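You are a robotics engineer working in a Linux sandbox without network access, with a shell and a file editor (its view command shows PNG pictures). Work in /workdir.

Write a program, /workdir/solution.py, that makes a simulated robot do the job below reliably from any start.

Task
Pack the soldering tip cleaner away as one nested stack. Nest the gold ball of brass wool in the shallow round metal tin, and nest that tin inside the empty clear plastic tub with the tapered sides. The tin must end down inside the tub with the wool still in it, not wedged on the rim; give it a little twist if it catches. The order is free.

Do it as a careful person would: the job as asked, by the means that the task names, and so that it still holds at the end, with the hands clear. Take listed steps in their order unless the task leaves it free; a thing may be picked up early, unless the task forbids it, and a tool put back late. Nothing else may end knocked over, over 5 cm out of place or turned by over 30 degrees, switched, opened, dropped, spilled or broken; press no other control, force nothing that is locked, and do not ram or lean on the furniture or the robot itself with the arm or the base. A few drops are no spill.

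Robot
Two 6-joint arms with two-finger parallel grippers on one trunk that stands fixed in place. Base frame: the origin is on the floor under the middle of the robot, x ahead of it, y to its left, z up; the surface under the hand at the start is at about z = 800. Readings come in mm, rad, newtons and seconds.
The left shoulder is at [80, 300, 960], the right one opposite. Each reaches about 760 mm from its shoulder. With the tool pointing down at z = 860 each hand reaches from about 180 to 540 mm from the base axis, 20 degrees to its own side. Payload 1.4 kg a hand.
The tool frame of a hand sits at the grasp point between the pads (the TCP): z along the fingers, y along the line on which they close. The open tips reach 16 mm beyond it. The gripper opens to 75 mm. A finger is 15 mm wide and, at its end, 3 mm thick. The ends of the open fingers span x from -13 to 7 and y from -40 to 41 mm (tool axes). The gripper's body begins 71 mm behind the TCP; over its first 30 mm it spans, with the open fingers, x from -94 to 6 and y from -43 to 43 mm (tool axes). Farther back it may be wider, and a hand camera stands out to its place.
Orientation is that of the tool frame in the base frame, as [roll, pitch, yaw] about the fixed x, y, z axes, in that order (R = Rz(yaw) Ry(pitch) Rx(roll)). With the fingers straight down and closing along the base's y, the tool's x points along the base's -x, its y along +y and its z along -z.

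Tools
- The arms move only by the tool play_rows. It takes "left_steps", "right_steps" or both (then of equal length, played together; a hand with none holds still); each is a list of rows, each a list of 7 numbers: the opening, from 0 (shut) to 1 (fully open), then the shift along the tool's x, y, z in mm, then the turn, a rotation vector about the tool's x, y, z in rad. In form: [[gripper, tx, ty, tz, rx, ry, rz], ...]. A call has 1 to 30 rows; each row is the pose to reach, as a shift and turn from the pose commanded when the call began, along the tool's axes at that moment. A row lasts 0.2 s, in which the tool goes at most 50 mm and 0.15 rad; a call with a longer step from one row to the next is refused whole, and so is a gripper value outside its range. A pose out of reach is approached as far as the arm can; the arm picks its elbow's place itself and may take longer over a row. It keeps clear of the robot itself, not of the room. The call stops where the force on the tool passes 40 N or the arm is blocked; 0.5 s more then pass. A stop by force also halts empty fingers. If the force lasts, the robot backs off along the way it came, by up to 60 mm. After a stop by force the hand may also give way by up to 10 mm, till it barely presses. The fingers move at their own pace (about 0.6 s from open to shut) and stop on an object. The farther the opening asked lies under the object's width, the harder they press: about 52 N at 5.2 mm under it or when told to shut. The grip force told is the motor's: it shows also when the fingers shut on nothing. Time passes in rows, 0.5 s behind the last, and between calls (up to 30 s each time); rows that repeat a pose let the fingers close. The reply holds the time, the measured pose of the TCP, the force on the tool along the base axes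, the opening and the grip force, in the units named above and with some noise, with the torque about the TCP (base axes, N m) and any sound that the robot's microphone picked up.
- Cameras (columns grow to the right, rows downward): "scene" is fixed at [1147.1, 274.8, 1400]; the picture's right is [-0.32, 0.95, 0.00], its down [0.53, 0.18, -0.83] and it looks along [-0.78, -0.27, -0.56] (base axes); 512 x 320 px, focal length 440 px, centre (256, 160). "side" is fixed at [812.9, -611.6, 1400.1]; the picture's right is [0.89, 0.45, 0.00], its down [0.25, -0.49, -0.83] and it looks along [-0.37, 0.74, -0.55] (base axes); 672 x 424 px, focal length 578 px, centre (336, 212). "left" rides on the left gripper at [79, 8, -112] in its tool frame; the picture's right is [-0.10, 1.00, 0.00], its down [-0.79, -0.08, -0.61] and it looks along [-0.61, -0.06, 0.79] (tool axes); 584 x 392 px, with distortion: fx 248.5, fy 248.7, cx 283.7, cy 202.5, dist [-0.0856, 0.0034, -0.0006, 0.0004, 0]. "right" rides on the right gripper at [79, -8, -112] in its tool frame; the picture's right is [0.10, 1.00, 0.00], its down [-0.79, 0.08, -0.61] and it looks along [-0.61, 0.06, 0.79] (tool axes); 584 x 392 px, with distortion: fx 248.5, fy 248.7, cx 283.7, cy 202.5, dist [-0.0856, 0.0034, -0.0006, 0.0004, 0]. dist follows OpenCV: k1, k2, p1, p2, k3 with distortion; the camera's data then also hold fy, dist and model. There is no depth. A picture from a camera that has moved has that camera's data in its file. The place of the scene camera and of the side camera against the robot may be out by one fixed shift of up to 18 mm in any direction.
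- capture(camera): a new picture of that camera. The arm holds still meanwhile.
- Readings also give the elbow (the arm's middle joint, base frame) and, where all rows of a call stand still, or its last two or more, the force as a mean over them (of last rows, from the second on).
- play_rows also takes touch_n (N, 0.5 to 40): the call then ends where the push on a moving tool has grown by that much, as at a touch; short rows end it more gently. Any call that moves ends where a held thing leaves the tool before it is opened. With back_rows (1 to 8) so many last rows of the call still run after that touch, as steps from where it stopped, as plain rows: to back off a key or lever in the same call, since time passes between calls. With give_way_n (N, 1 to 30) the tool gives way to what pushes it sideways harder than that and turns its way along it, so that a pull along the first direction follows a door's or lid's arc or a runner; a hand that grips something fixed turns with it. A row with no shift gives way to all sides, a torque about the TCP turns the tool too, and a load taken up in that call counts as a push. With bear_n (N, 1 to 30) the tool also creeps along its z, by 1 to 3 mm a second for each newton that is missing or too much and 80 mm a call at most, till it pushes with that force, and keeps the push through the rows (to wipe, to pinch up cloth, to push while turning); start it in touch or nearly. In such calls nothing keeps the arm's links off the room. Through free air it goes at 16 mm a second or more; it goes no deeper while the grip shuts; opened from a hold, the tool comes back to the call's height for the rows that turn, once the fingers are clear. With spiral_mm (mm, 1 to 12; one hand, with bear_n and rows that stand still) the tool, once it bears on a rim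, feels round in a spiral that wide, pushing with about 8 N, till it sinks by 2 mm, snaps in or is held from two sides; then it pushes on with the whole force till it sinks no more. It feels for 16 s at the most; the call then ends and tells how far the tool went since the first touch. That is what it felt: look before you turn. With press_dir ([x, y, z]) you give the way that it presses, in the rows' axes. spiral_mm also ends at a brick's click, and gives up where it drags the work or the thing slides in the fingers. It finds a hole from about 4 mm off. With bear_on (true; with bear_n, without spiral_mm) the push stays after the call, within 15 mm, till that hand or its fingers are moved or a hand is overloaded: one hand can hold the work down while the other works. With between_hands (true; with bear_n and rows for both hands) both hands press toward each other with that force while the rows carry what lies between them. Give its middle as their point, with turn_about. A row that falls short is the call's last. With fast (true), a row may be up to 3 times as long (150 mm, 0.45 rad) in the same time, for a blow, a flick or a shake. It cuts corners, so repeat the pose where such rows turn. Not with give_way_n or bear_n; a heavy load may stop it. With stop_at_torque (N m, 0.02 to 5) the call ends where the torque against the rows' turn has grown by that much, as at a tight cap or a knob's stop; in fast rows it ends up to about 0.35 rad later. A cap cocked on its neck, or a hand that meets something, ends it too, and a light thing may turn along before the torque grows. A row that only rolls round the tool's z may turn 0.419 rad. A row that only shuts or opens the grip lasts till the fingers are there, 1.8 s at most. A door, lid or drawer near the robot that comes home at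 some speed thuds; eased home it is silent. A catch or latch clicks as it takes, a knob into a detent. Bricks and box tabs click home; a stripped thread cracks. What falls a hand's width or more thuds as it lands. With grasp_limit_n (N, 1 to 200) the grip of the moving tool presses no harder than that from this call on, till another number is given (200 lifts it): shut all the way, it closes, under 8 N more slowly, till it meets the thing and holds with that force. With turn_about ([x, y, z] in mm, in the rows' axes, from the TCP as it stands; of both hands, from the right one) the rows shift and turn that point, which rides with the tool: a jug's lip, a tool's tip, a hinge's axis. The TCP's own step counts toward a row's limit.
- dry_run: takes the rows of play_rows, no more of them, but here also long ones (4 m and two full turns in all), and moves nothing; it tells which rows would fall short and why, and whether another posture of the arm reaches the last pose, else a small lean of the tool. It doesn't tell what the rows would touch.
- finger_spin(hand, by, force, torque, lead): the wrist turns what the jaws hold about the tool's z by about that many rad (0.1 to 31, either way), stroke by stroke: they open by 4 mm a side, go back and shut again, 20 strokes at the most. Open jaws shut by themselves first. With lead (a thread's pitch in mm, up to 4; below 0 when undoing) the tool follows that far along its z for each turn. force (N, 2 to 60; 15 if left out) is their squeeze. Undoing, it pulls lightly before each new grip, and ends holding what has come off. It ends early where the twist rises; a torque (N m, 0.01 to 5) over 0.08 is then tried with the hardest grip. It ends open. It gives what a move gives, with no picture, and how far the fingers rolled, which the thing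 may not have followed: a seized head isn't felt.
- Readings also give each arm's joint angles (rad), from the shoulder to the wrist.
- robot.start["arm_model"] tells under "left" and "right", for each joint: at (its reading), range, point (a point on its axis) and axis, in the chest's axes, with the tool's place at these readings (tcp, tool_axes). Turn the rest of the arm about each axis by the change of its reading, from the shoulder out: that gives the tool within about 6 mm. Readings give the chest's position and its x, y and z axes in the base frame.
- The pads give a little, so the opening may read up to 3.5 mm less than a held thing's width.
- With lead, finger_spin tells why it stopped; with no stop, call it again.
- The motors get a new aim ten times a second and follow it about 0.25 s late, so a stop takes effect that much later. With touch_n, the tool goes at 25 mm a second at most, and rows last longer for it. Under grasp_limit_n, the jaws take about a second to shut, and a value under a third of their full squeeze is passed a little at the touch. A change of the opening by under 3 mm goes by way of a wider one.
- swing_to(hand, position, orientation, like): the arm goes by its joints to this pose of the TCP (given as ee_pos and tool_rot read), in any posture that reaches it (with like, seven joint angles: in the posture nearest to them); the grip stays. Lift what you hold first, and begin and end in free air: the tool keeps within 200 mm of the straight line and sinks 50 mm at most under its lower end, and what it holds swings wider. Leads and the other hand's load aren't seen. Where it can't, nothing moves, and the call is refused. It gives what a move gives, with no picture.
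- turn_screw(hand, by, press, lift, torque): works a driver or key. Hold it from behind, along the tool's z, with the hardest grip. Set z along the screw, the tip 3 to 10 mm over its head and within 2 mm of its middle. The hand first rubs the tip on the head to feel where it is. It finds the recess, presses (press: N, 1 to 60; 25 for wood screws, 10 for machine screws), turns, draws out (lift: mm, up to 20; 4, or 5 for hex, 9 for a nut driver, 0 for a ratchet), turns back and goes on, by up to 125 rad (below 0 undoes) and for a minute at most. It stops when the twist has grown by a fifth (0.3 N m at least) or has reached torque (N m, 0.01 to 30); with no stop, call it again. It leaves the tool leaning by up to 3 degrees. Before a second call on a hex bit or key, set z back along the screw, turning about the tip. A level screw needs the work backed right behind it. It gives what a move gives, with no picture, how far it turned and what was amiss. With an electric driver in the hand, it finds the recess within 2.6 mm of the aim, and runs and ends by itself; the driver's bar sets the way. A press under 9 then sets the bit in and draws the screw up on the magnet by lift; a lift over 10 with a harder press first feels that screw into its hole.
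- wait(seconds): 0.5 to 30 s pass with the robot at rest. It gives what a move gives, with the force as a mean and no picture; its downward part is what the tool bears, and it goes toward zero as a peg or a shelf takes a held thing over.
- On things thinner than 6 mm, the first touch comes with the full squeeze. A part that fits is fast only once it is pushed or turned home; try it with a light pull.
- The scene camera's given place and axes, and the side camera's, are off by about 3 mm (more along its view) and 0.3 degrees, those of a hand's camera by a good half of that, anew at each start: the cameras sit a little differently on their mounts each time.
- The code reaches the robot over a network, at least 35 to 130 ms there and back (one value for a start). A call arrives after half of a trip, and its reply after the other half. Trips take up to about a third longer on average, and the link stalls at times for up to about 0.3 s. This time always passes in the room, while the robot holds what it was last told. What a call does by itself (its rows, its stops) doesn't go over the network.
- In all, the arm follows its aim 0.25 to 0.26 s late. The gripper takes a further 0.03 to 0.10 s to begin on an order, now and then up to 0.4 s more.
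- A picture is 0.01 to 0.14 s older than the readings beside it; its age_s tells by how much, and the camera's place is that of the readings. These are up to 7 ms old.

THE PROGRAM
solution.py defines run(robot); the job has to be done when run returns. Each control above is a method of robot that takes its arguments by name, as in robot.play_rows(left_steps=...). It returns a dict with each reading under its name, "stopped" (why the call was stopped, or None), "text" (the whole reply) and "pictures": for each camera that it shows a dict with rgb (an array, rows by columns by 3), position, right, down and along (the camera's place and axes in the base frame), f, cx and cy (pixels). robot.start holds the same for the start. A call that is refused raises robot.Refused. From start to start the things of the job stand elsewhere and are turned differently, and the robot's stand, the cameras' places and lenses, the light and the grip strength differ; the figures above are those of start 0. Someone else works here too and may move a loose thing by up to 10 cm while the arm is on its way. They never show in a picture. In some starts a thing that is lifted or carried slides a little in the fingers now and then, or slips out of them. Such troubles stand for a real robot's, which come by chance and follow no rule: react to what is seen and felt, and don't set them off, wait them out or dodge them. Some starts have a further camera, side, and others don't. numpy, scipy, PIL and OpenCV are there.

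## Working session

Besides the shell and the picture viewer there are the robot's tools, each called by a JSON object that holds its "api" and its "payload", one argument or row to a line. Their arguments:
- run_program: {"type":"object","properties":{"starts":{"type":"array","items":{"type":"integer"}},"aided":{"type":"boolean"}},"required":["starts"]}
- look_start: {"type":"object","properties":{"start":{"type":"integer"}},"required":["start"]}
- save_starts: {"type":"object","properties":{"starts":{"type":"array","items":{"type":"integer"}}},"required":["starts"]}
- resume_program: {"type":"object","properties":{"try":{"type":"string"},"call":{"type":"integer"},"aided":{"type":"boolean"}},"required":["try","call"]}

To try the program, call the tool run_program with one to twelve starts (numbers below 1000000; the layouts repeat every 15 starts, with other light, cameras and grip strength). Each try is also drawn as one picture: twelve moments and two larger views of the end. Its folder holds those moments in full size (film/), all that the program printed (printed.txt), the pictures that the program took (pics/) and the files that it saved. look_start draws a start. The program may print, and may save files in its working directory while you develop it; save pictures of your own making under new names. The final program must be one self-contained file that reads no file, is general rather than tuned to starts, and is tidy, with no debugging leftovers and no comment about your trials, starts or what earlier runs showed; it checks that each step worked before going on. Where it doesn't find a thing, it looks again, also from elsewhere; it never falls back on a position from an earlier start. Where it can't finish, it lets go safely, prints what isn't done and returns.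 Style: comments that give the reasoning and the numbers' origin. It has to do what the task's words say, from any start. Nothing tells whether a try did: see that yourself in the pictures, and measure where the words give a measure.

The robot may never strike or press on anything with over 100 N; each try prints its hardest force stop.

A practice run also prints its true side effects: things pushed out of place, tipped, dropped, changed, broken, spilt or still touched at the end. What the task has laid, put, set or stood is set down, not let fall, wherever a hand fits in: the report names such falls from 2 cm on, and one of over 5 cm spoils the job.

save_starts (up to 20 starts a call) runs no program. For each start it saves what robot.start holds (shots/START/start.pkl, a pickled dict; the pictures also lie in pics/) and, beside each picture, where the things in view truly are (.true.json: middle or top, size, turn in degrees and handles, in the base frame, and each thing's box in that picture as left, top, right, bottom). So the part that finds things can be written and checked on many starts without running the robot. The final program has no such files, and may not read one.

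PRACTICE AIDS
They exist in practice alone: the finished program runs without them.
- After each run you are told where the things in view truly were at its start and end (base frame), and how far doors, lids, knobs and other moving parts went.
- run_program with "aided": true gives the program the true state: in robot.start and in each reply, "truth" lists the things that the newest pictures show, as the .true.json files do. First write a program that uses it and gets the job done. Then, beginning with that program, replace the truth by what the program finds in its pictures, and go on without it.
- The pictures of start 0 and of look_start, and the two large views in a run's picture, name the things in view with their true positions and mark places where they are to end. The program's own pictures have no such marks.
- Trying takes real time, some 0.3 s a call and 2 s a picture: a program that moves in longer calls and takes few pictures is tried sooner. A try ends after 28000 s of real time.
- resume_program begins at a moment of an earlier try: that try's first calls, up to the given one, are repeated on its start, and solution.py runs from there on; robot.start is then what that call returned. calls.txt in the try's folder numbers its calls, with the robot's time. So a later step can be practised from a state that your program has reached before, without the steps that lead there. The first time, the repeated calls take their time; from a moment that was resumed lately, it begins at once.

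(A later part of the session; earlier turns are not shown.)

```bash
cd /workdir && cat src/00_head.py src/40_arm.py
```

```text
import cv2
import numpy as np
from scipy.optimize import least_squares
from scipy.spatial.transform import Rotation

UP = np.array([0.0, 0.0, 1.0])
FLAT = np.array([1.0, 1.0, 0.0])
TABLE = 800.0


class Trouble(Exception):
    """A step has not worked; the job takes stock and goes on from there."""


def turn(vector):
    """Rotation matrix of a rotation vector."""
    return cv2.Rodrigues(np.asarray(vector, float))[0]


def turn_vector(matrix):
    return Rotation.from_matrix(matrix).as_rotvec()


def unit(v):
    return v / np.linalg.norm(v, axis=-1, keepdims=True)


def heading(azimuth):
    return np.array([np.cos(azimuth), np.sin(azimuth), 0.0])


def tool_axes(azimuth, tilt):
    """Tool leaning by `tilt` from straight down toward `azimuth`, fingers closing level."""
    return turn(UP * azimuth) @ turn([0.0, -tilt, 0.0]) @ np.diag([-1.0, 1.0, -1.0])


class Arm:
    """One arm: kinematics, moves that allow for the joints' friction, and its camera."""

    BAND = np.array([2.5, 13.0, 8.0, 6.0, 3.0, 4.0]) * 1e-3
    PRESS = 0.026

    def __init__(self, robot, side):
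        self.robot, self.side, self.reply = robot, side, robot.start
        model = robot.start["arm_model"][side]
        self.used = [i for i, (low, high) in enumerate(model["range"]) if high > low]
        chest = np.array(robot.start["chest position"], float)
        self.home = np.array(model["at"])[self.used]
        self.limits = np.array(model["range"])[self.used]
        self.points = np.array(model["point"])[self.used] + chest
        self.hinges = unit(np.array(model["axis"])[self.used])
        self.model_tcp = np.array(model["tcp"]) + chest
        self.model_axes = Rotation.from_matrix(np.array(model["tool_axes"]).T).as_matrix()
        self.play, self.way = np.zeros(6), np.zeros(6)
        self.opening = 1.0
        self.mount = Mount(self.read_axes)
        self.rest = self.tcp
        self.base = self.points[0] * FLAT

    @property
    def read_tcp(self):
        return np.array(self.reply[self.side + "_ee_pos"], float)

    @property
    def tcp(self):
        return self.mount.true_pose(self.read_tcp, self.read_axes)[0]

    @property
    def read_axes(self):
        return Rotation.from_euler("xyz", self.reply[self.side + "_tool_rot"]).as_matrix()

    @property
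    def axes(self):
        return self.mount.true_pose(self.read_tcp, self.read_axes)[1]

    @property
    def width(self):
        return self.reply[self.side + "_gripper_width"]

    def azimuth(self, point):
        d = np.asarray(point[:2]) - self.points[0, :2]
        return np.arctan2(d[1], d[0])

    def forward(self, q):
        """TCP, tool axes and Jacobian at these joint angles."""
        rot, shift, hinges, points = np.eye(3), np.zeros(3), [], []
        for point, hinge, angle in zip(self.points, self.hinges, q - self.home):
            points.append(rot @ point + shift)
            hinges.append(rot @ hinge)
            rot = rot @ turn(hinge * angle)
            shift = points[-1] - rot @ point
        tcp = rot @ self.model_tcp + shift
        return tcp, rot @ self.model_axes, np.c_[np.cross(hinges, tcp - np.array(points)), hinges].T

    def inverse(self, tcp, axes, q):
        """Joint angles for a pose, sought from q, and whether they reach it."""
        weight = np.array([1, 1, 1, 200, 200, 200.0])
        low, high = self.limits[:, 0].copy(), self.limits[:, 1]
        low[2] = 0.3
        for _ in range(40):
            p, rot, jac = self.forward(q)
            miss = np.r_[tcp - p, turn_vector(axes @ rot.T)] * weight
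            if np.abs(miss).max() < 0.01:
                return q, True
            jac = jac * weight[:, None]
            step = np.linalg.solve(jac.T @ jac + 4 * np.eye(6), jac.T @ miss)
            q = np.clip(q + step * min(1, 0.4 / np.abs(step).max()), low, high)
        return q, False

    def joints(self):
        read = np.array(self.reply[self.side + "_joint angles"])[self.used]
        return self.inverse(self.read_tcp, self.read_axes, read)[0]

    def follow(self, path):
        """Plays joint-space waypoints. A joint that turns back is first led across its dead band."""
        q = self.joints()
        base, base_axes, _ = self.forward(q + self.play)
        rows = []
        for goal in path:
            way = np.where(np.abs(goal - q) > 0.0005, np.sign(goal - q), self.way)
            self.play = np.where(way != self.way, way * self.BAND, self.play)
            q, self.way = goal, way
            p, rot, _ = self.forward(q + self.play)
            rows.append([float(v) for v in (self.opening, *base_axes.T @ (p - base), *turn_vector(base_axes.T @ rot))])
        self.reply = self.robot.play_rows(**{self.side + "_steps": rows + rows[-1:]})
        self.play = self.play + q - self.joints()
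        if self.reply["stopped"]:
            self.play, self.way = np.zeros(6), np.zeros(6)
            raise Trouble(f"the {self.side} arm was stopped: {self.reply['stopped']}")

    def move(self, tcp, axes, pace=25.0):
        """Straight to a pose at `pace` mm a row; False if the way leaves the arm's reach."""
        start, start_axes = self.tcp, self.axes
        q = first = self.joints()
        swing = turn_vector(axes @ start_axes.T)
        count = int(np.clip(np.ceil(max(np.linalg.norm(tcp - start) / pace, np.linalg.norm(swing) / 0.09)), 1, 29))
        path = []
        for share in np.arange(1, count + 1) / count:
            pose = self.mount.read_pose(start + (tcp - start) * share, turn(swing * share) @ start_axes)
            q, reached = self.inverse(*pose, q)
            if not reached:
                break
            path.append(q)
        if path:
            self.follow(path)
            self.play = np.where(np.abs(self.joints() - first) > 0.02, self.way * self.BAND, self.play)
        return reached

    def nudge(self, shift, rising=False):
        """Shifts the TCP by base, shoulder and wrist alone, the shoulder going one way only.

        Near full stretch a millimetre through the elbow needs a large counter-turn of the
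        shoulder, whose dead band then throws the hand up or down by a centimetre.
        """
        q, joints = self.joints(), [0, 1, 3]
        goal = q.copy()
        for _ in range(3):
            p, _, jac = self.forward(goal)
            goal[joints] += np.linalg.solve(jac[:3, joints], self.read_tcp + shift - p)
        if ((goal[1] - q[1]) * jac[2, 1] > 0) != rising:
            goal[1] = q[1]
        count = int(np.ceil(np.linalg.norm(shift) / 8))
        self.follow([q + (goal - q) * (k + 1) / count for k in range(count)])

    def lift(self, height):
        """Straight up till the TCP is at this height."""
        for _ in range(4):
            if self.tcp[2] < height - 2:
                self.nudge(UP * (height - self.tcp[2]), rising=True)

    def sink(self, goal, within=1.2):
        """Down to the goal in short steps, centring on the way; False if the hand is held up."""
        level = 0
        for _ in range(60):
            miss = goal - self.tcp
            off = np.linalg.norm(miss[:2])
            level += miss[2] > -1.0
            if level and (off < within or level > 3):
                return True
            lag = self.way[1] * self.play[1] - self.BAND[1]
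            if lag > self.PRESS:
                break
            across = miss * FLAT * min(0.9, 3.0 / off) if off > 0.6 and lag < self.PRESS / 2 else 0.0
            self.nudge(across - UP * (0.0 if level else np.clip(-miss[2] / 2.5, 2.0, 5.0)))
        return False

    def grip(self, width, force=None):
        self.opening = float(np.clip(width / 75.0, 0, 1))
        options = {} if force is None else {"grasp_limit_n": force}
        self.reply = self.robot.play_rows(**{self.side + "_steps": [[self.opening] + [0.0] * 6] * 3}, **options)

    def look(self):
        view = View(self.robot.capture(camera=self.side)["pictures"][self.side])
        view.hide_fingers(self.read_tcp, self.read_axes, self.width)
        view.ride(self.read_tcp, self.read_axes)
        view.carry(self.tcp, self.axes)
        return view
```

```bash
cd /workdir && cat src/50_job.py
```

```text
TIP = np.array([6.0, 0.0, 16.0])
GRIP_HEIGHT = {WOOL: 12.0, FULL_TIN: 11.0}
STEEPEST, FLATTEST = np.radians(30), np.radians(58)
SURVEY = [(367, 0.19, 190, 0.3, 0.62), (444, 0.39, 190, 0.45, 0.65), (471, 0.30, 140, 0.45, 0.8), (444, 0.135, 150, 0.5, 0.82)]
HAND = np.array([(6, y * (41 + 0.2 * s), 16 - s) for s in (0, 15, 30, 45, 60) for y in (-1, 1)]
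                + [(x, y, z) for x, z in ((92, -105), (100, -130)) for y in (-35, 0, 35)])


def apart(a, b):
    return np.linalg.norm((a - b) * FLAT, axis=-1)


class Job:
    def __init__(self, robot):
        self.arms = [Arm(robot, side) for side in ("right", "left")]
        self.arm = None
        self.places, self.views = {}, []
        self.load = None
        self.setbacks = 0

    def use(self, arm):
        """Makes this the working arm; the other one goes back to its own side first."""
        if self.arm is not arm:
            self.park()
        self.arm = arm
        if not arm.mount.known:
            self.survey()

    def rise(self):
        self.arm.lift(TABLE + 90)

    def park(self):
        if self.arm:
            self.rise()
            arm, self.arm = self.arm, None
            arm.move(arm.tcp * FLAT + UP * (TABLE + 150) - heading(arm.azimuth(arm.tcp)) * 70, arm.axes)
            arm.move(arm.rest + UP * 60, tool_axes(0.0, 0.3), pace=35.0)

    def look_from(self, radius, azimuth, height, yaw, tilt):
        arm = self.arm
        self.rise()
        arm.move(arm.base + heading(azimuth) * radius + UP * (TABLE + height), tool_axes(yaw, tilt), pace=35.0)
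        return arm.look()

    def survey(self):
        arm = self.arm
        inward = -np.sign(arm.base[1])
        swing = (0.0, 0.15, -0.15)[self.setbacks % 3]
        self.views = [self.look_from(radius, inward * (azimuth + swing), height, inward * (yaw + swing), tilt)
                      for radius, azimuth, height, yaw, tilt in SURVEY]
        arm.mount.calibrate(self.views)

    def take_stock(self):
        best = {}
        for arm in sorted(self.arms, key=lambda arm: arm is not self.arm):
            known = arm.mount.known
            self.use(arm)
            if known:
                self.survey()
            for shape in (WOOL, TIN, FULL_TIN, TUB):
                score, foot = search(self.views, shape, np.array([625.0, 0.0, TABLE + 3]), (175, 330))
                if shape not in best or score > best[shape][0]:
                    best[shape] = score, foot
            shapes = (FULL_TIN, TUB) if best[FULL_TIN][0] > best[TIN][0] else (WOOL, TIN, TUB)
            if all(best[shape][0] > 0.9 * shape.enough for shape in shapes):
                break
        self.places = {shape: best[shape][1] for shape in shapes}

    def lookout(self, place, aside=0.0):
        arm = self.arm
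        azimuth = arm.azimuth(place)
        radius = np.clip(apart(place, arm.base) - 80, 330, 560)
        return self.look_from(radius, azimuth + aside, 140, azimuth - 1.5 * aside, 0.7)

    def follow(self, view, shape, reach=10.0):
        """Brings a thing's place up to date from this view; gives how far it has shifted."""
        foot = spot(view, shape, self.places[shape], reach)
        if foot is None:
            raise Trouble(f"the {shape.name} is out of sight")
        shift = apart(foot, self.places[shape])
        self.places[shape] = foot
        return shift

    def locate(self, shape):
        for aside in (0.0, 0.12, -0.12):
            view = self.lookout(self.places[shape], aside)
            foot = spot(view, shape, self.places[shape], 18.0)
            if foot is not None:
                self.places[shape] = foot
                return view
        raise Trouble(f"the {shape.name} is out of sight")

    @staticmethod
    def least_tilt(arm, tip, yaw):
        """The most upright lean with which this arm's fingertips reach a point."""
        def reaches(tilt):
            axes = tool_axes(yaw, tilt)
            q, reached = arm.inverse(*arm.mount.read_pose(tip - axes @ TIP, axes), arm.home)
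            return reached and q[2] > 0.6

        low, high = STEEPEST, FLATTEST + 0.25
        for _ in range(7):
            middle = (low + high) / 2
            low, high = (low, middle) if reaches(middle) else (middle, high)
        return high

    def stance(self, arm, foot, low, high, others):
        """Yaw and lean for fingertips between two heights over a foot, and what they cost."""
        options = []
        favourite = (0.0, 0.0, 0.4, -0.4)[self.setbacks % 4]
        for skew in sorted((0.0, 0.2, -0.2, 0.4, -0.4, 0.7, -0.7, 1.0, -1.0), key=lambda s: abs(s - favourite)):
            yaw = arm.azimuth(foot) + skew
            tilt = self.least_tilt(arm, foot + UP * high, yaw)
            hand = foot + UP * low + (HAND - TIP) @ tool_axes(yaw, tilt).T
            room = min([5.0] + [apart(point, self.places[other]) - other.radius for other in others for point in hand
                                if point[2] < self.places[other][2] + other.height + 4])
            options.append((tilt + (5 - room) * 0.03 + (tilt > FLATTEST), yaw, tilt))
            if room == 5 and tilt < FLATTEST:
                break
        return min(options)

    def plan(self, arm, shape, vessel, goal):
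        """Cost, the yaws at both ends and the one lean that keeps the load level; None out of reach."""
        others = [other for other in self.places if other is not shape]
        grip, rim = GRIP_HEIGHT[shape], vessel.height if vessel else 0.0
        start = self.stance(arm, self.places[shape], grip, grip + 25, others)
        end = self.stance(arm, goal, max(grip, rim - 15), grip + rim + 10, [o for o in others if o is not vessel])
        tilt = max(start[2], end[2])
        return (max(start[0], end[0]), start[1], end[1], tilt) if tilt < FLATTEST else None

    def free_spot(self, near):
        """A bare place on the table that both arms reach."""
        feet = grid(np.arange(500.0, 650, 12), np.arange(-120.0, 121, 12), [TABLE + 3])
        fits = np.all([apart(feet, arm.base) < 635 for arm in self.arms]
                      + [apart(feet, place) > shape.radius + 60 for shape, place in self.places.items()], 0)
        if not fits.any():
            raise Trouble("there is no room to set anything down")
        feet = feet[fits]
        return feet[np.argmax(bareness(self.views, feet) - apart(feet, near) / 1500)]

    def pick(self, shape, yaw, tilt):
        arm = self.arm
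        axes, tips = tool_axes(yaw, tilt), UP * GRIP_HEIGHT[shape] + heading(yaw)
        arm.grip(75)
        for back, up in ((15, 65), (2, 35)):
            arm.move(self.places[shape] + tips + UP * up - heading(yaw) * back - axes @ TIP, axes, pace=15.0)
            if self.follow(arm.look(), shape) > 15:
                raise Trouble(f"the {shape.name} has been moved")
        for up in (19, 1):
            if not arm.sink(self.places[shape] + tips + UP * up - arm.axes @ TIP, within=2.0):
                raise Trouble(f"the hand met something on its way down to the {shape.name}")
            if self.follow(arm.look(), shape) > 7:
                raise Trouble(f"the {shape.name} has been moved")
        arm.grip(0, 25)
        if abs(arm.width - 2 * shape.radius + 1) > 3:
            raise Trouble(f"the fingers closed to {arm.width:.0f} mm, not on the {shape.name}")
        self.load = Load(arm, shape, self.places.pop(shape))
        self.load.look(depth=2.0)

    def carry(self, goal, yaw):
        """Level to above the goal, 11 mm over the tin's height or over the tub if that is near."""
        arm, load = self.arm, self.load
        path = np.linspace(load.foot, goal, 20)
        top = max([30.0] + [shape.height for shape, place in self.places.items() if apart(path, place).min() < 100])
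        foot = goal + UP * (top + 11)
        arm.lift(arm.tcp[2] + foot[2] - load.foot[2])
        axes = turn(UP * (yaw - load.yaw)) @ load.tool
        if not arm.move(foot - axes @ load.offset, axes, pace=12.0):
            raise Trouble(f"the {arm.side} arm cannot carry the {load.shape.name} that far")

    def aim(self, vessel, yaw):
        """Carries the load over the vessel, and follows the vessel till it is seen to stand still."""
        self.carry(self.places[vessel], yaw)
        for _ in range(6):
            shift = self.follow(self.load.look(), vessel, reach=12.0)
            if apart(self.load.foot, self.places[vessel]) > 9:
                self.carry(self.places[vessel], yaw)
            elif shift < 2.5:
                return
        raise Trouble(f"the {vessel.name} does not stay in place")

    def lower_into(self, vessel, yaw):
        arm, load = self.arm, self.load
        for ahead in (0.0, -3.0, 3.0):
            self.aim(vessel, yaw)
            floor, tips = self.places[vessel], (arm.tcp + arm.axes @ TIP - load.foot)[2]
            if vessel is TUB:
                depth = 32 - 0.38 * np.degrees(np.arccos(-arm.axes[2, 2]))
                height, ahead = max(5.0, vessel.height - depth - tips), ahead + 3
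            else:
                height = np.clip(vessel.height + 4 - tips, 12.0, 18.0)
            middle = floor + heading(yaw) * ahead
            load.sink(middle + UP * (vessel.height + 6), within=1.0)
            for twist in (0.0, 0.12, -0.12):
                if twist:
                    load.twist(twist)
                if load.sink(middle + UP * height, within=3.0) or load.foot[2] < floor[2] + vessel.height - 6:
                    return
        raise Trouble(f"the {load.shape.name} does not go into the {vessel.name}")

    def release(self):
        """Lets go in a tight place."""
        arm, width = self.arm, self.arm.width
        free = max(width + 3.2, 2 * self.load.shape.radius + 1.5)
        arm.grip(free)
        self.load = None
        arm.lift(arm.tcp[2] + 7)
        arm.grip(width - 1.5)
        arm.grip(free)
        self.rise()
        arm.grip(75)

    def set_down(self, foot, yaw):
        if apart(self.load.foot, foot) > 8:
            self.carry(foot, yaw)
        self.load.sink(foot - UP * 3, within=5.0)
        self.places[self.load.shape], self.load = foot, None
        self.arm.grip(75)
        self.rise()

    def transfer(self, shape, vessel):
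        """Puts a thing into a vessel, by way of the middle of the table if no arm reaches both."""
        plans = [(self.plan(arm, shape, vessel, self.places[vessel]), arm) for arm in self.arms]
        plans = [pair for pair in plans if pair[0]]
        if not plans:
            self.shift(shape)
            return self.transfer(shape, vessel)
        self.use(min(plans, key=lambda pair: pair[0][0])[1])
        self.locate(vessel)
        view = self.locate(shape)
        plan = self.plan(self.arm, shape, vessel, self.places[vessel])
        if plan is None:
            raise Trouble(f"the {shape.name} or the {vessel.name} is out of reach")
        self.pick(shape, plan[1], plan[3])
        self.lower_into(vessel, plan[2])
        self.release()

    def shift(self, shape):
        raise Trouble("no relay")

    def recover(self):
        """Leaves the hand empty and clear of the table."""
        if self.load and self.load.held():
            self.set_down(self.load.origin, self.load.yaw)
        self.load = None
        if self.arm:
            self.arm.grip(75)
            self.rise()

    def work(self):
        """Does whatever is still to do; raises Trouble unless the stack is seen to be complete."""
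        self.take_stock()
        if WOOL in self.places:
            self.transfer(WOOL, TIN)
            self.places[FULL_TIN] = self.places.pop(TIN)
        if not wool_seated(self.locate(FULL_TIN), self.places[FULL_TIN]):
            raise Trouble("the wool is perched on the tin's rim")
        if apart(self.places[FULL_TIN], self.places[TUB]) > 30:
            self.transfer(FULL_TIN, TUB)
        view = self.locate(TUB)
        self.places[FULL_TIN] = self.places[TUB] + UP * 3.5
        self.follow(view, FULL_TIN)
        tin, tub = self.places[FULL_TIN], self.places[TUB]
        if apart(tin, tub) > 10 or tin[2] - tub[2] > 10 or not wool_seated(view, tin):
            raise Trouble("the tin is not down in the tub with the wool in it")


class Load:
    """A thing in the fingers, and where it sits in them."""

    def __init__(self, arm, shape, foot):
        self.arm, self.shape, self.origin = arm, shape, foot
        self.tool, self.width = arm.axes, arm.width
        self.yaw = np.arctan2(self.tool[1, 2], self.tool[0, 2])
        self.offset, self.axis = self.tool.T @ (foot - arm.tcp), self.tool.T @ UP

    @property
    def foot(self):
        return self.arm.tcp + self.arm.axes @ self.offset

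    def held(self):
        return abs(self.arm.width - self.width) < 3

    def look(self, depth=0.5):
        """Measures the seat again, as the thing may have slid; gives the view with it masked out."""
        arm = self.arm
        view = arm.look()
        foot, axis, _ = fit(view, self.shape, self.foot, arm.axes @ self.axis, reach=10.0, depth=depth)
        self.offset, self.axis = arm.axes.T @ (foot - arm.tcp), arm.axes.T @ axis
        view.hide_thing(self.shape, foot, axis)
        return view

    def sink(self, foot, within):
        return self.arm.sink(foot - self.arm.axes @ self.offset, within)

    def twist(self, angle):
        axes = turn(UP * angle) @ self.arm.axes
        self.arm.move(self.foot - axes @ self.offset, axes)


def run(robot):
    job = Job(robot)
    left_undone = None
    for job.setbacks in range(8):
        try:
            job.recover()
            job.work()
            left_undone = None
            break
        except Trouble as trouble:
            left_undone = trouble
    job.recover()
    job.park()
    print(f"Not done: {left_undone}." if left_undone else "The wool is in the tin, and the tin is in the tub.")
```

```bash
cd /workdir && cat src/10_view.py src/20_track.py src/30_fit.py src/35_find.py
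```

```text
class View:
    """A picture with its camera's lens and pose, and the bench's height as that pose has it."""

    def __init__(self, picture):
        self.rgb = np.ascontiguousarray(picture["rgb"], np.uint8)
        self.focal = np.array([picture["f"], picture.get("fy") or picture["f"]], float)
        self.centre = np.array([picture["cx"], picture["cy"]], float)
        dist = picture.get("dist")
        self.dist = np.zeros(5) if dist is None else np.array(dist, float)
        self.place = np.array(picture["position"], float)
        axes = np.array([picture["right"], picture["down"], picture["along"]], float).T
        self.axes = Rotation.from_matrix(axes).as_matrix()
        self.free = np.ones(self.rgb.shape[:2], np.float32)
        self.cache = {}

    def project(self, points):
        """Pixels of base-frame points; points far outside the view land outside the picture."""
        c = (np.asarray(points, float) - self.place) @ self.axes
        depth = np.maximum(c[..., 2], 1e-6)
        x, y = np.clip(c[..., 0] / depth, -1.6, 1.6), np.clip(c[..., 1] / depth, -1.2, 1.2)
        k1, k2, p1, p2, k3 = self.dist
        r2 = x * x + y * y
        gain = 1 + r2 * (k1 + r2 * (k2 + r2 * k3))
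        u = x * gain + 2 * p1 * x * y + p2 * (r2 + 2 * x * x)
        v = y * gain + 2 * p2 * x * y + p1 * (r2 + 2 * y * y)
        return np.stack([u, v], -1) * self.focal + self.centre

    def rays(self, pixels):
        """Unit rays, in the camera's axes, through these pixels."""
        lens = np.array([[self.focal[0], 0, self.centre[0]], [0, self.focal[1], self.centre[1]], [0, 0, 1]])
        flat = cv2.undistortPointsIter(np.asarray(pixels, float).reshape(-1, 1, 2), lens, self.dist,
                                       None, None, (cv2.TERM_CRITERIA_COUNT, 20, 0)).reshape(-1, 2)
        return unit(np.c_[flat, np.ones(len(flat))])


    def ride(self, tcp, tool):
        """Notes the hand's read pose, and the camera's place and axes on that hand."""
        self.read = tcp, tool
        self.seat = tool.T @ (self.place - tcp), tool.T @ self.axes

    def carry(self, tcp, tool):
        """Puts the camera where it is with the hand at this pose."""
        self.place, self.axes = tcp + tool @ self.seat[0], tool @ self.seat[1]

    def hide(self, corners):
        """Marks what lies behind a convex body, with 2 pixels to spare."""
        hull = cv2.convexHull(np.round(self.project(corners)).astype(np.int32))
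        cv2.fillConvexPoly(self.free, hull, 0)
        cv2.polylines(self.free, [hull], True, 0, 4)

    def hide_fingers(self, tcp, axes, width):
        profile = [(16, -4, 3), (0, -20, 5.5), (-12, -32, 7.5), (-25, -45, 12.5), (-50, -70, 24)]
        for sign in (-1, 1):
            for pair in zip(profile, profile[1:]):
                self.hide([tcp + axes @ [x, sign * (width / 2 + out), z]
                           for z, front, thick in pair for x, out in ((7, 0), (7, thick), (front, 0), (front, thick))])
        self.hide(tcp + grid([7, -90], [-70, 70], [-68, -80]) @ axes.T)

    def hide_thing(self, shape, foot, axis):
        side = unit(np.cross(axis, [1.0, 0.0, 0.0]))
        angle = np.linspace(0, 2 * np.pi, 32)[:, None]
        ring = foot + (shape.radius + 1) * (np.cos(angle) * side + np.sin(angle) * np.cross(axis, side))
        self.hide(np.r_[ring, ring + axis * shape.height])


class Mount:
    """How a hand truly sits against its readings, found from its camera's pictures.

    The read axes are out by up to 6 degrees, nearly the same turn in the tool's frame in every
    posture. That turn acts about the wrist, and the read place is right in the starting pose.
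    """

    WRIST = np.array([-43.0, 0.0, -200.0])

    def __init__(self, first_axes):
        self.first_axes = first_axes
        self.error = np.zeros(3)
        self.known = False

    def offset(self, read_axes, error=None):
        """True TCP less read TCP."""
        skew = turn(self.error if error is None else error)
        return (read_axes - self.first_axes) @ (self.WRIST - skew @ self.WRIST)

    def true_pose(self, tcp, axes, error=None):
        return tcp + self.offset(axes, error), axes @ turn(self.error if error is None else error)

    def read_pose(self, tcp, axes):
        read_axes = axes @ turn(self.error).T
        return tcp - self.offset(read_axes), read_axes

    @staticmethod
    def features(view):
        grey = cv2.cvtColor(view.rgb, cv2.COLOR_RGB2GRAY)
        grey = (255 * (grey / 255.0) ** 0.7).astype(np.uint8)
        mask = cv2.erode(view.free.astype(np.uint8), np.ones((15, 15)))
        points, words = cv2.SIFT_create(nfeatures=1500, contrastThreshold=0.01).detectAndCompute(grey, mask)
        if len(points) < 10:
            return np.zeros((0, 3)), None
        return view.rays([p.pt for p in points]), words

    @staticmethod
    def match(a, b):
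        (rays_a, words_a), (rays_b, words_b) = a, b
        if words_a is None or words_b is None:
            return None
        found = cv2.BFMatcher().knnMatch(words_a, words_b, k=2)
        good = [m for m, n in found if m.distance < 0.75 * n.distance]
        if len(good) < 15:
            return None
        ra, rb = rays_a[[m.queryIdx for m in good]], rays_b[[m.trainIdx for m in good]]
        _, fits = cv2.findEssentialMat(ra[:, :2] / ra[:, 2:], rb[:, :2] / rb[:, 2:], np.eye(3),
                                       cv2.RANSAC, 0.999, 0.004)
        if fits is None or np.count_nonzero(fits) < 12:
            return None
        return ra[fits.ravel() > 0], rb[fits.ravel() > 0]

    def calibrate(self, views):
        """Fits the error so that the rays to shared features meet, and poses the views by it.

        Each view keeps a small error of its own (1 mm, half a degree) for the joints' play.
        """
        frames = [self.features(view) for view in views]
        pairs = [(i, j, self.match(frames[i], frames[j])) for j in range(len(views)) for i in range(j)]
        pairs = [(i, j, *rays) for i, j, rays in pairs if rays]
        if sum(len(pair[2]) for pair in pairs) < 80:
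            raise Trouble("the hand's pictures share too little to calibrate it")

        def residuals(x, soft):
            owns = x[3:].reshape(-1, 6)
            for view, own in zip(views, owns):
                tcp, axes = self.true_pose(*view.read, x[:3])
                view.carry(tcp + own[:3], turn(own[3:]) @ axes)
            out = []
            for i, j, rays_a, rays_b in pairs:
                base = unit(views[j].place - views[i].place)
                a, b = rays_a @ views[i].axes.T, rays_b @ views[j].axes.T
                na, nb = np.cross(base, a), np.cross(base, b)
                out.append(np.sum(na * b, 1) / np.sqrt(np.sum(na * na + nb * nb, 1) + 1e-9))
            # A true match misses by a third of a pixel (0.0012 rad); the logarithm mutes false ones.
            r = np.concatenate(out) / (0.0012 * soft)
            r = np.sign(r) * np.sqrt(2 * np.log1p(r * r / 2))
            return np.r_[r, (owns / [1.0, 1.0, 1.0, 0.008, 0.008, 0.008]).ravel(), x[:3] / 0.1]

        x = np.r_[self.error, np.zeros(6 * len(views))]
        scale = np.r_[[0.01] * 3, [1.0, 1.0, 1.0, 0.01, 0.01, 0.01] * len(views)]
        for soft in (20.0, 6.0, 2.0, 1.0):
            x = least_squares(residuals, x, args=(soft,), x_scale=scale, max_nfev=12).x
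        residuals(x, 1.0)
        self.error, self.known = x[:3], True


class Shape:
    """A round thing as the edges that it shows.

    An edge is (part, radius, height, bulge, contrast). `part` is a whole "ring", its "near" arc
    or the two side "walls" (radius and height then run from foot to top). The outline of a
    rounded edge lies `bulge` outside its middle line from wherever it is seen. `contrast` is the
    change of (brightness, warmth) on going outward, or None where the background decides it.
    """

    def __init__(self, name, radius, height, tint, enough, edges):
        self.name, self.radius, self.height = name, radius, height
        self.tint, self.enough, self.edges = tint, enough, edges


def outline(view, shape, feet, axes, dense):
    """Edge pixels (poses, pieces, points, 2), their outward normals, and each piece's edge."""
    to_camera = view.place - feet
    near = unit(to_camera - axes * np.sum(to_camera * axes, -1, keepdims=True))
    basis = np.stack([near, np.cross(axes, near), np.broadcast_to(axes, near.shape)], 1)
    gap, rise = np.median(np.sum(to_camera * near, -1)), np.median(np.sum(to_camera * axes, -1))
    points, ways, index = [], [], []
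    for number, (part, radius, height, _, _) in enumerate(shape.edges):
        if part == "walls":
            slope = (radius[1] - radius[0]) / (height[1] - height[0])
            limb = np.arccos(np.clip((radius[0] + slope * (rise - height[0])) / gap, -1, 1))
            pieces = max(1, round((height[1] - height[0]) / 7))
            share = np.tile((np.arange(pieces * dense) + 0.5) / (pieces * dense), 2)
            angle = np.repeat([limb, -limb], pieces * dense)
            r, h = np.interp(share, (0, 1), radius), np.interp(share, (0, 1), height)
            way = np.c_[slope * np.cos(angle), slope * np.sin(angle), np.ones_like(angle)] * np.sign(angle)[:, None]
        else:
            near_arc = np.arccos(min(0.9, radius / gap)) - 0.1
            span, pieces = {"ring": (np.pi, 16), "front": (2.0, 12), "near": (near_arc, 7)}[part]
            angle = span * ((np.arange(pieces * dense) + 0.5) / (pieces * dense) * 2 - 1)
            r, h = radius, np.full(len(angle), height)
            way = np.c_[-np.sin(angle), np.cos(angle), 0 * angle]
        points.append(np.c_[r * np.cos(angle), r * np.sin(angle), h])
        ways.append(way)
        index += [number] * (len(angle) // dense)
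    points, ways = ((np.concatenate(a) @ basis).reshape(len(feet), -1, dense, 3) for a in (points, ways))
    points += feet[:, None, None]
    outward = unit(np.cross(points - view.place, ways))
    points += outward * np.array([edge[3] for edge in shape.edges])[index, None, None]
    pixels = view.project(points)
    way = unit(view.project(points + ways) - pixels + 1e-9)
    return pixels, np.stack([-way[..., 1], way[..., 0]], -1), np.array(index)


def sample(image, pixels):
    flat = pixels.astype(np.float32).reshape(pixels.shape[0], -1, 2)
    return cv2.remap(image, flat, None, cv2.INTER_LINEAR).reshape(pixels.shape[:-1] + (-1,))


def slopes(view, blur):
    """The picture's gradients in (brightness, warmth, greenness), relative to the local light."""
    if blur not in view.cache:
        mix = np.array([[1 / 3, 1 / 3, 1 / 3], [0.8, 0.0, -0.8], [-0.6, 1.2, -0.6]], np.float32)
        image = cv2.GaussianBlur(view.rgb.astype(np.float32) @ mix.T, (0, 0), blur)
        light = cv2.GaussianBlur(image[..., 0], (0, 0), 12)[..., None] + 10
        view.cache[blur] = [cv2.Sobel(image, -1, *d, ksize=1) * (0.5 + blur / 2) / light for d in ((1, 0), (0, 1))]
    return view.cache[blur]


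def evidence(view, shape, feet, axes, blur, dense):
    """How well each piece of outline is borne out, and whether it is in sight: (poses, pieces)."""
    pixels, normals, index = outline(view, shape, feet, axes, dense)
    by_x, by_y = (sample(image, pixels) for image in slopes(view, blur))
    step = np.mean(by_x * normals[..., :1] + by_y * normals[..., 1:], 2)
    size = np.linalg.norm(step, axis=-1)
    for number, edge in enumerate(shape.edges):
        if edge[4] is not None:
            size[:, index == number] = np.maximum(0, step[:, index == number, :2] @ edge[4])
    speckle = np.mean(np.abs(by_x[..., 0] * normals[..., 1] - by_y[..., 0] * normals[..., 0]), 2)
    return np.sqrt(size / (1 + (speckle / 0.08) ** 2) + 0.01) - 0.1, sample(view.free, pixels)[..., 0].min(2) > 0.9


def grid(*spans):
    return np.stack(np.meshgrid(*spans, indexing="ij"), -1).reshape(-1, len(spans))


def fit(view, shape, foot, axis=UP, reach=12.0, lean=0.03, depth=None):
    """Best pose near a guess: foot (middle of the underside), axis and mean evidence."""
    sight = unit(foot + axis * shape.height / 2 - view.place)
    side = unit(np.cross(sight, axis))
    ahead = np.cross(axis, side)
    pixel = np.linalg.norm(foot - view.place) / view.focal[0]
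    deep = pixel * np.linalg.norm(foot - view.place) / shape.radius
    shifts = np.array([side * pixel, np.cross(side, sight) * pixel, sight * deep])
    depth = depth or reach
    slack = np.array([pixel / reach, pixel / reach, deep / depth])
    leans = np.array([side, ahead]) * pixel / shape.radius

    def poses(x):
        axes = unit(axis + x[:, 3:] @ leans)
        return foot + x[:, :3] @ shifts + (axis - axes) * shape.height / 2, axes

    def best(x, blur, dense, wide=False):
        worth, seen = evidence(view, shape, *poses(x), blur, dense)
        if wide:
            worth = np.where(seen, worth, 0.15).mean(1)
        else:
            seen = seen[len(x) // 2]
            worth = worth @ seen / max(seen.sum(), len(seen) / 3)
        cost = np.sum((x[:, 3:] @ leans / lean) ** 2, 1) + np.sum((x[:, :3] * slack) ** 2, 1) / 2
        k = np.argmax(worth - 0.004 * cost)
        return x[k], worth[k]

    def steps(limit, step):
        return np.arange(-np.ceil(limit / step), np.ceil(limit / step) + 0.5) * step

    across = steps(reach / pixel, 1.5)
    x, _ = best(grid(across, across, steps(depth / deep, 1.2), [0], [0]), 1.2, 3, True)
    x, _ = best(x + grid(*[steps(1.5, 0.5)] * 3, [0], [0]), 0.7, 5)
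    for step in (0.8, 0.5, 0.3, 0.3, 0.15, 0.08, 0.04):
        x, worth = best(x + grid(*[[-step, 0, step]] * 5), 0.7, 6)
    feet, axes = poses(x[None])
    return feet[0], axes[0], worth


BRASS, GREY = 0, 1
LIGHTER, BLUER, WARMER = np.array([1.0, 0.0]), np.array([0.85, -0.55]), np.array([-0.25, 1.0])
WOOL = Shape("wool", 25.0, 26.0, BRASS, 0.19, [
    ("near", 22.0, 1.4, 1.4, BLUER), ("walls", (23.6, 24.85), (2.5, 14.5), 0.0, BLUER)])
TIN = Shape("tin", 30.0, 25.0, GREY, 0.22, [
    ("ring", 30.3, 25.1, 0.7, WARMER), ("ring", 29.8, 25.0, -1.3, LIGHTER),
    ("near", 28.3, 0.3, 0.7, None), ("walls", (29.2, 29.9), (3.7, 22.0), 0.0, None)])
FULL_TIN = Shape("tin with the wool", 30.0, 30.0, BRASS, 0.16,
                 [("front", *edge[1:]) for edge in TIN.edges[:2]] + TIN.edges[2:])
TUB = Shape("tub", 43.0, 47.0, GREY, 0.17, [
    ("ring", 43.8, 44.2, 1.4, -BLUER), ("ring", 43.8, 44.2, -1.4, BLUER),
    ("near", 34.8, 0.0, 1.0, -BLUER), ("walls", (35.5, 41.1), (1.5, 35.0), 0.0, -BLUER)])


def ramp(value, zero, one):
    return np.clip((value - zero) / (one - zero), 0, 1)


def tints(view):
    """Two maps from 0 to 1: BRASS, which is golden and speckled every way, and GREY."""
    if "tints" not in view.cache:
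        by_x, by_y = (image[..., 0] for image in slopes(view, 0.7))
        xx, yy, xy = (cv2.GaussianBlur(image, (0, 0), 2.0) for image in (by_x * by_x, by_y * by_y, by_x * by_y))
        speckle = np.sqrt(np.maximum(0, (xx + yy) / 2 - np.sqrt((xx - yy) ** 2 / 4 + xy * xy)))
        red, green, blue = np.moveaxis(cv2.GaussianBlur(view.rgb.astype(np.float32), (0, 0), 1.5), 2, 0)
        colour = (red - blue) / (red + 2)
        hue = (green - blue) / np.maximum(red - blue, 1)
        brass = ramp(speckle, 0.05, 0.12) * ramp(colour, 0.2, 0.35) * ramp(hue, 0.35, 0.5) * ramp(hue, 0.95, 0.8)
        view.cache["tints"] = np.dstack([brass, ramp(np.abs(colour), 0.42, 0.25)]).astype(np.float32)
    return view.cache["tints"]


def tint_share(view, points, tint, unseen=0.0):
    """Mean tint of each set of points (sets, n, 3); what is short of a third in sight counts as `unseen`."""
    pixels = view.project(points)
    seen = sample(view.free, pixels)[..., 0]
    short = np.maximum(0, seen.shape[1] / 3 - seen.sum(1))
    return (np.sum(sample(tints(view), pixels)[..., tint] * seen, 1) + unseen * short) / (seen.sum(1) + short)


def disc(radius):
    spots = grid(np.linspace(-1, 1, 7), np.linspace(-1, 1, 7), [0])
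    return spots[np.sum(spots * spots, 1) <= 1] * radius


def likeness(view, shape, feet, unseen=0.0):
    """From 0.3 to 1: how well the colour inside the outline suits the thing."""
    return 0.3 + 0.7 * tint_share(view, feet[:, None] + disc(0.75 * shape.radius) + UP * 26, shape.tint, unseen)


def search(views, shape, middle, span):
    """The likeliest place of a thing on the table within `span` of `middle`: score and foot."""
    xs, ys = (np.arange(m - s, m + s, 2.5) for m, s in zip(middle, span))
    feet = grid(xs, ys, middle[2:])
    like = np.mean([np.concatenate([likeness(view, shape, part) for part in np.array_split(feet, 4)])
                    for view in views], 0)
    likely = np.flatnonzero(like > 0.55)
    edges = np.zeros((len(views), len(xs), len(ys)), np.float32)
    for view, chart in zip(views, edges):
        for part in np.array_split(likely, len(likely) // 2000 + 1) if len(likely) else []:
            worth, seen = evidence(view, shape, feet[part], UP[None], 1.2, 3)
            chart.flat[part] = np.sum(worth * seen, 1) / np.maximum(seen.sum(1), 0.6 * seen.shape[1])
    score = np.mean([cv2.dilate(chart, np.ones((3, 3))) for chart in edges], 0).ravel() * like
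    return score.max(), feet[score.argmax()]


def spot(view, shape, guess, reach):
    """Foot of a thing that stands near the guess or was pushed up to 120 mm from it, or None."""
    for wide in (False, True):
        start = search([view], shape, guess, (120, 120))[1] if wide else guess
        foot, _, worth = fit(view, shape, start, reach=reach)
        if worth * likeness(view, shape, foot[None], 1.0)[0] > shape.enough and abs(foot[2] - guess[2]) < reach:
            return foot
    return None


def wool_seated(view, foot):
    """Whether the wool lies level in the tin; perched on the rim it stands 15 mm higher or more."""
    away = np.arctan2(*(foot - view.place)[1::-1])
    sectors = np.array([[heading(away + angle) for angle in np.linspace(a, a + 1.0, 9)] for a in (-1.5, -0.5, 0.5)])
    above = tint_share(view, foot + 20 * sectors + UP * 37, BRASS).max()
    return above < 0.65 and tint_share(view, (foot + disc(19) + UP * 27)[None], BRASS)[0] > 0.45


def bareness(views, feet):
    """How plain the table is within 55 mm of each foot: the colour's largest departure, negated."""
    patch = grid(np.arange(-54, 55, 4), np.arange(-54, 55, 4), [0])
    patch = patch[np.linalg.norm(patch, axis=1) < 55]
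    odd = []
    for view in views:
        pixels = view.project(feet[:, None] + patch)
        colours = np.log(sample(view.rgb.astype(np.float32), pixels) + 10)
        departure = np.linalg.norm(colours - np.median(colours, 1, keepdims=True), axis=2)
        seen = sample(view.free, pixels)[..., 0] > 0.9
        odd.append(np.where(seen.mean(1) > 0.8, np.percentile(departure * seen, 98, axis=1), np.inf))
    return -np.min(odd, 0)
```

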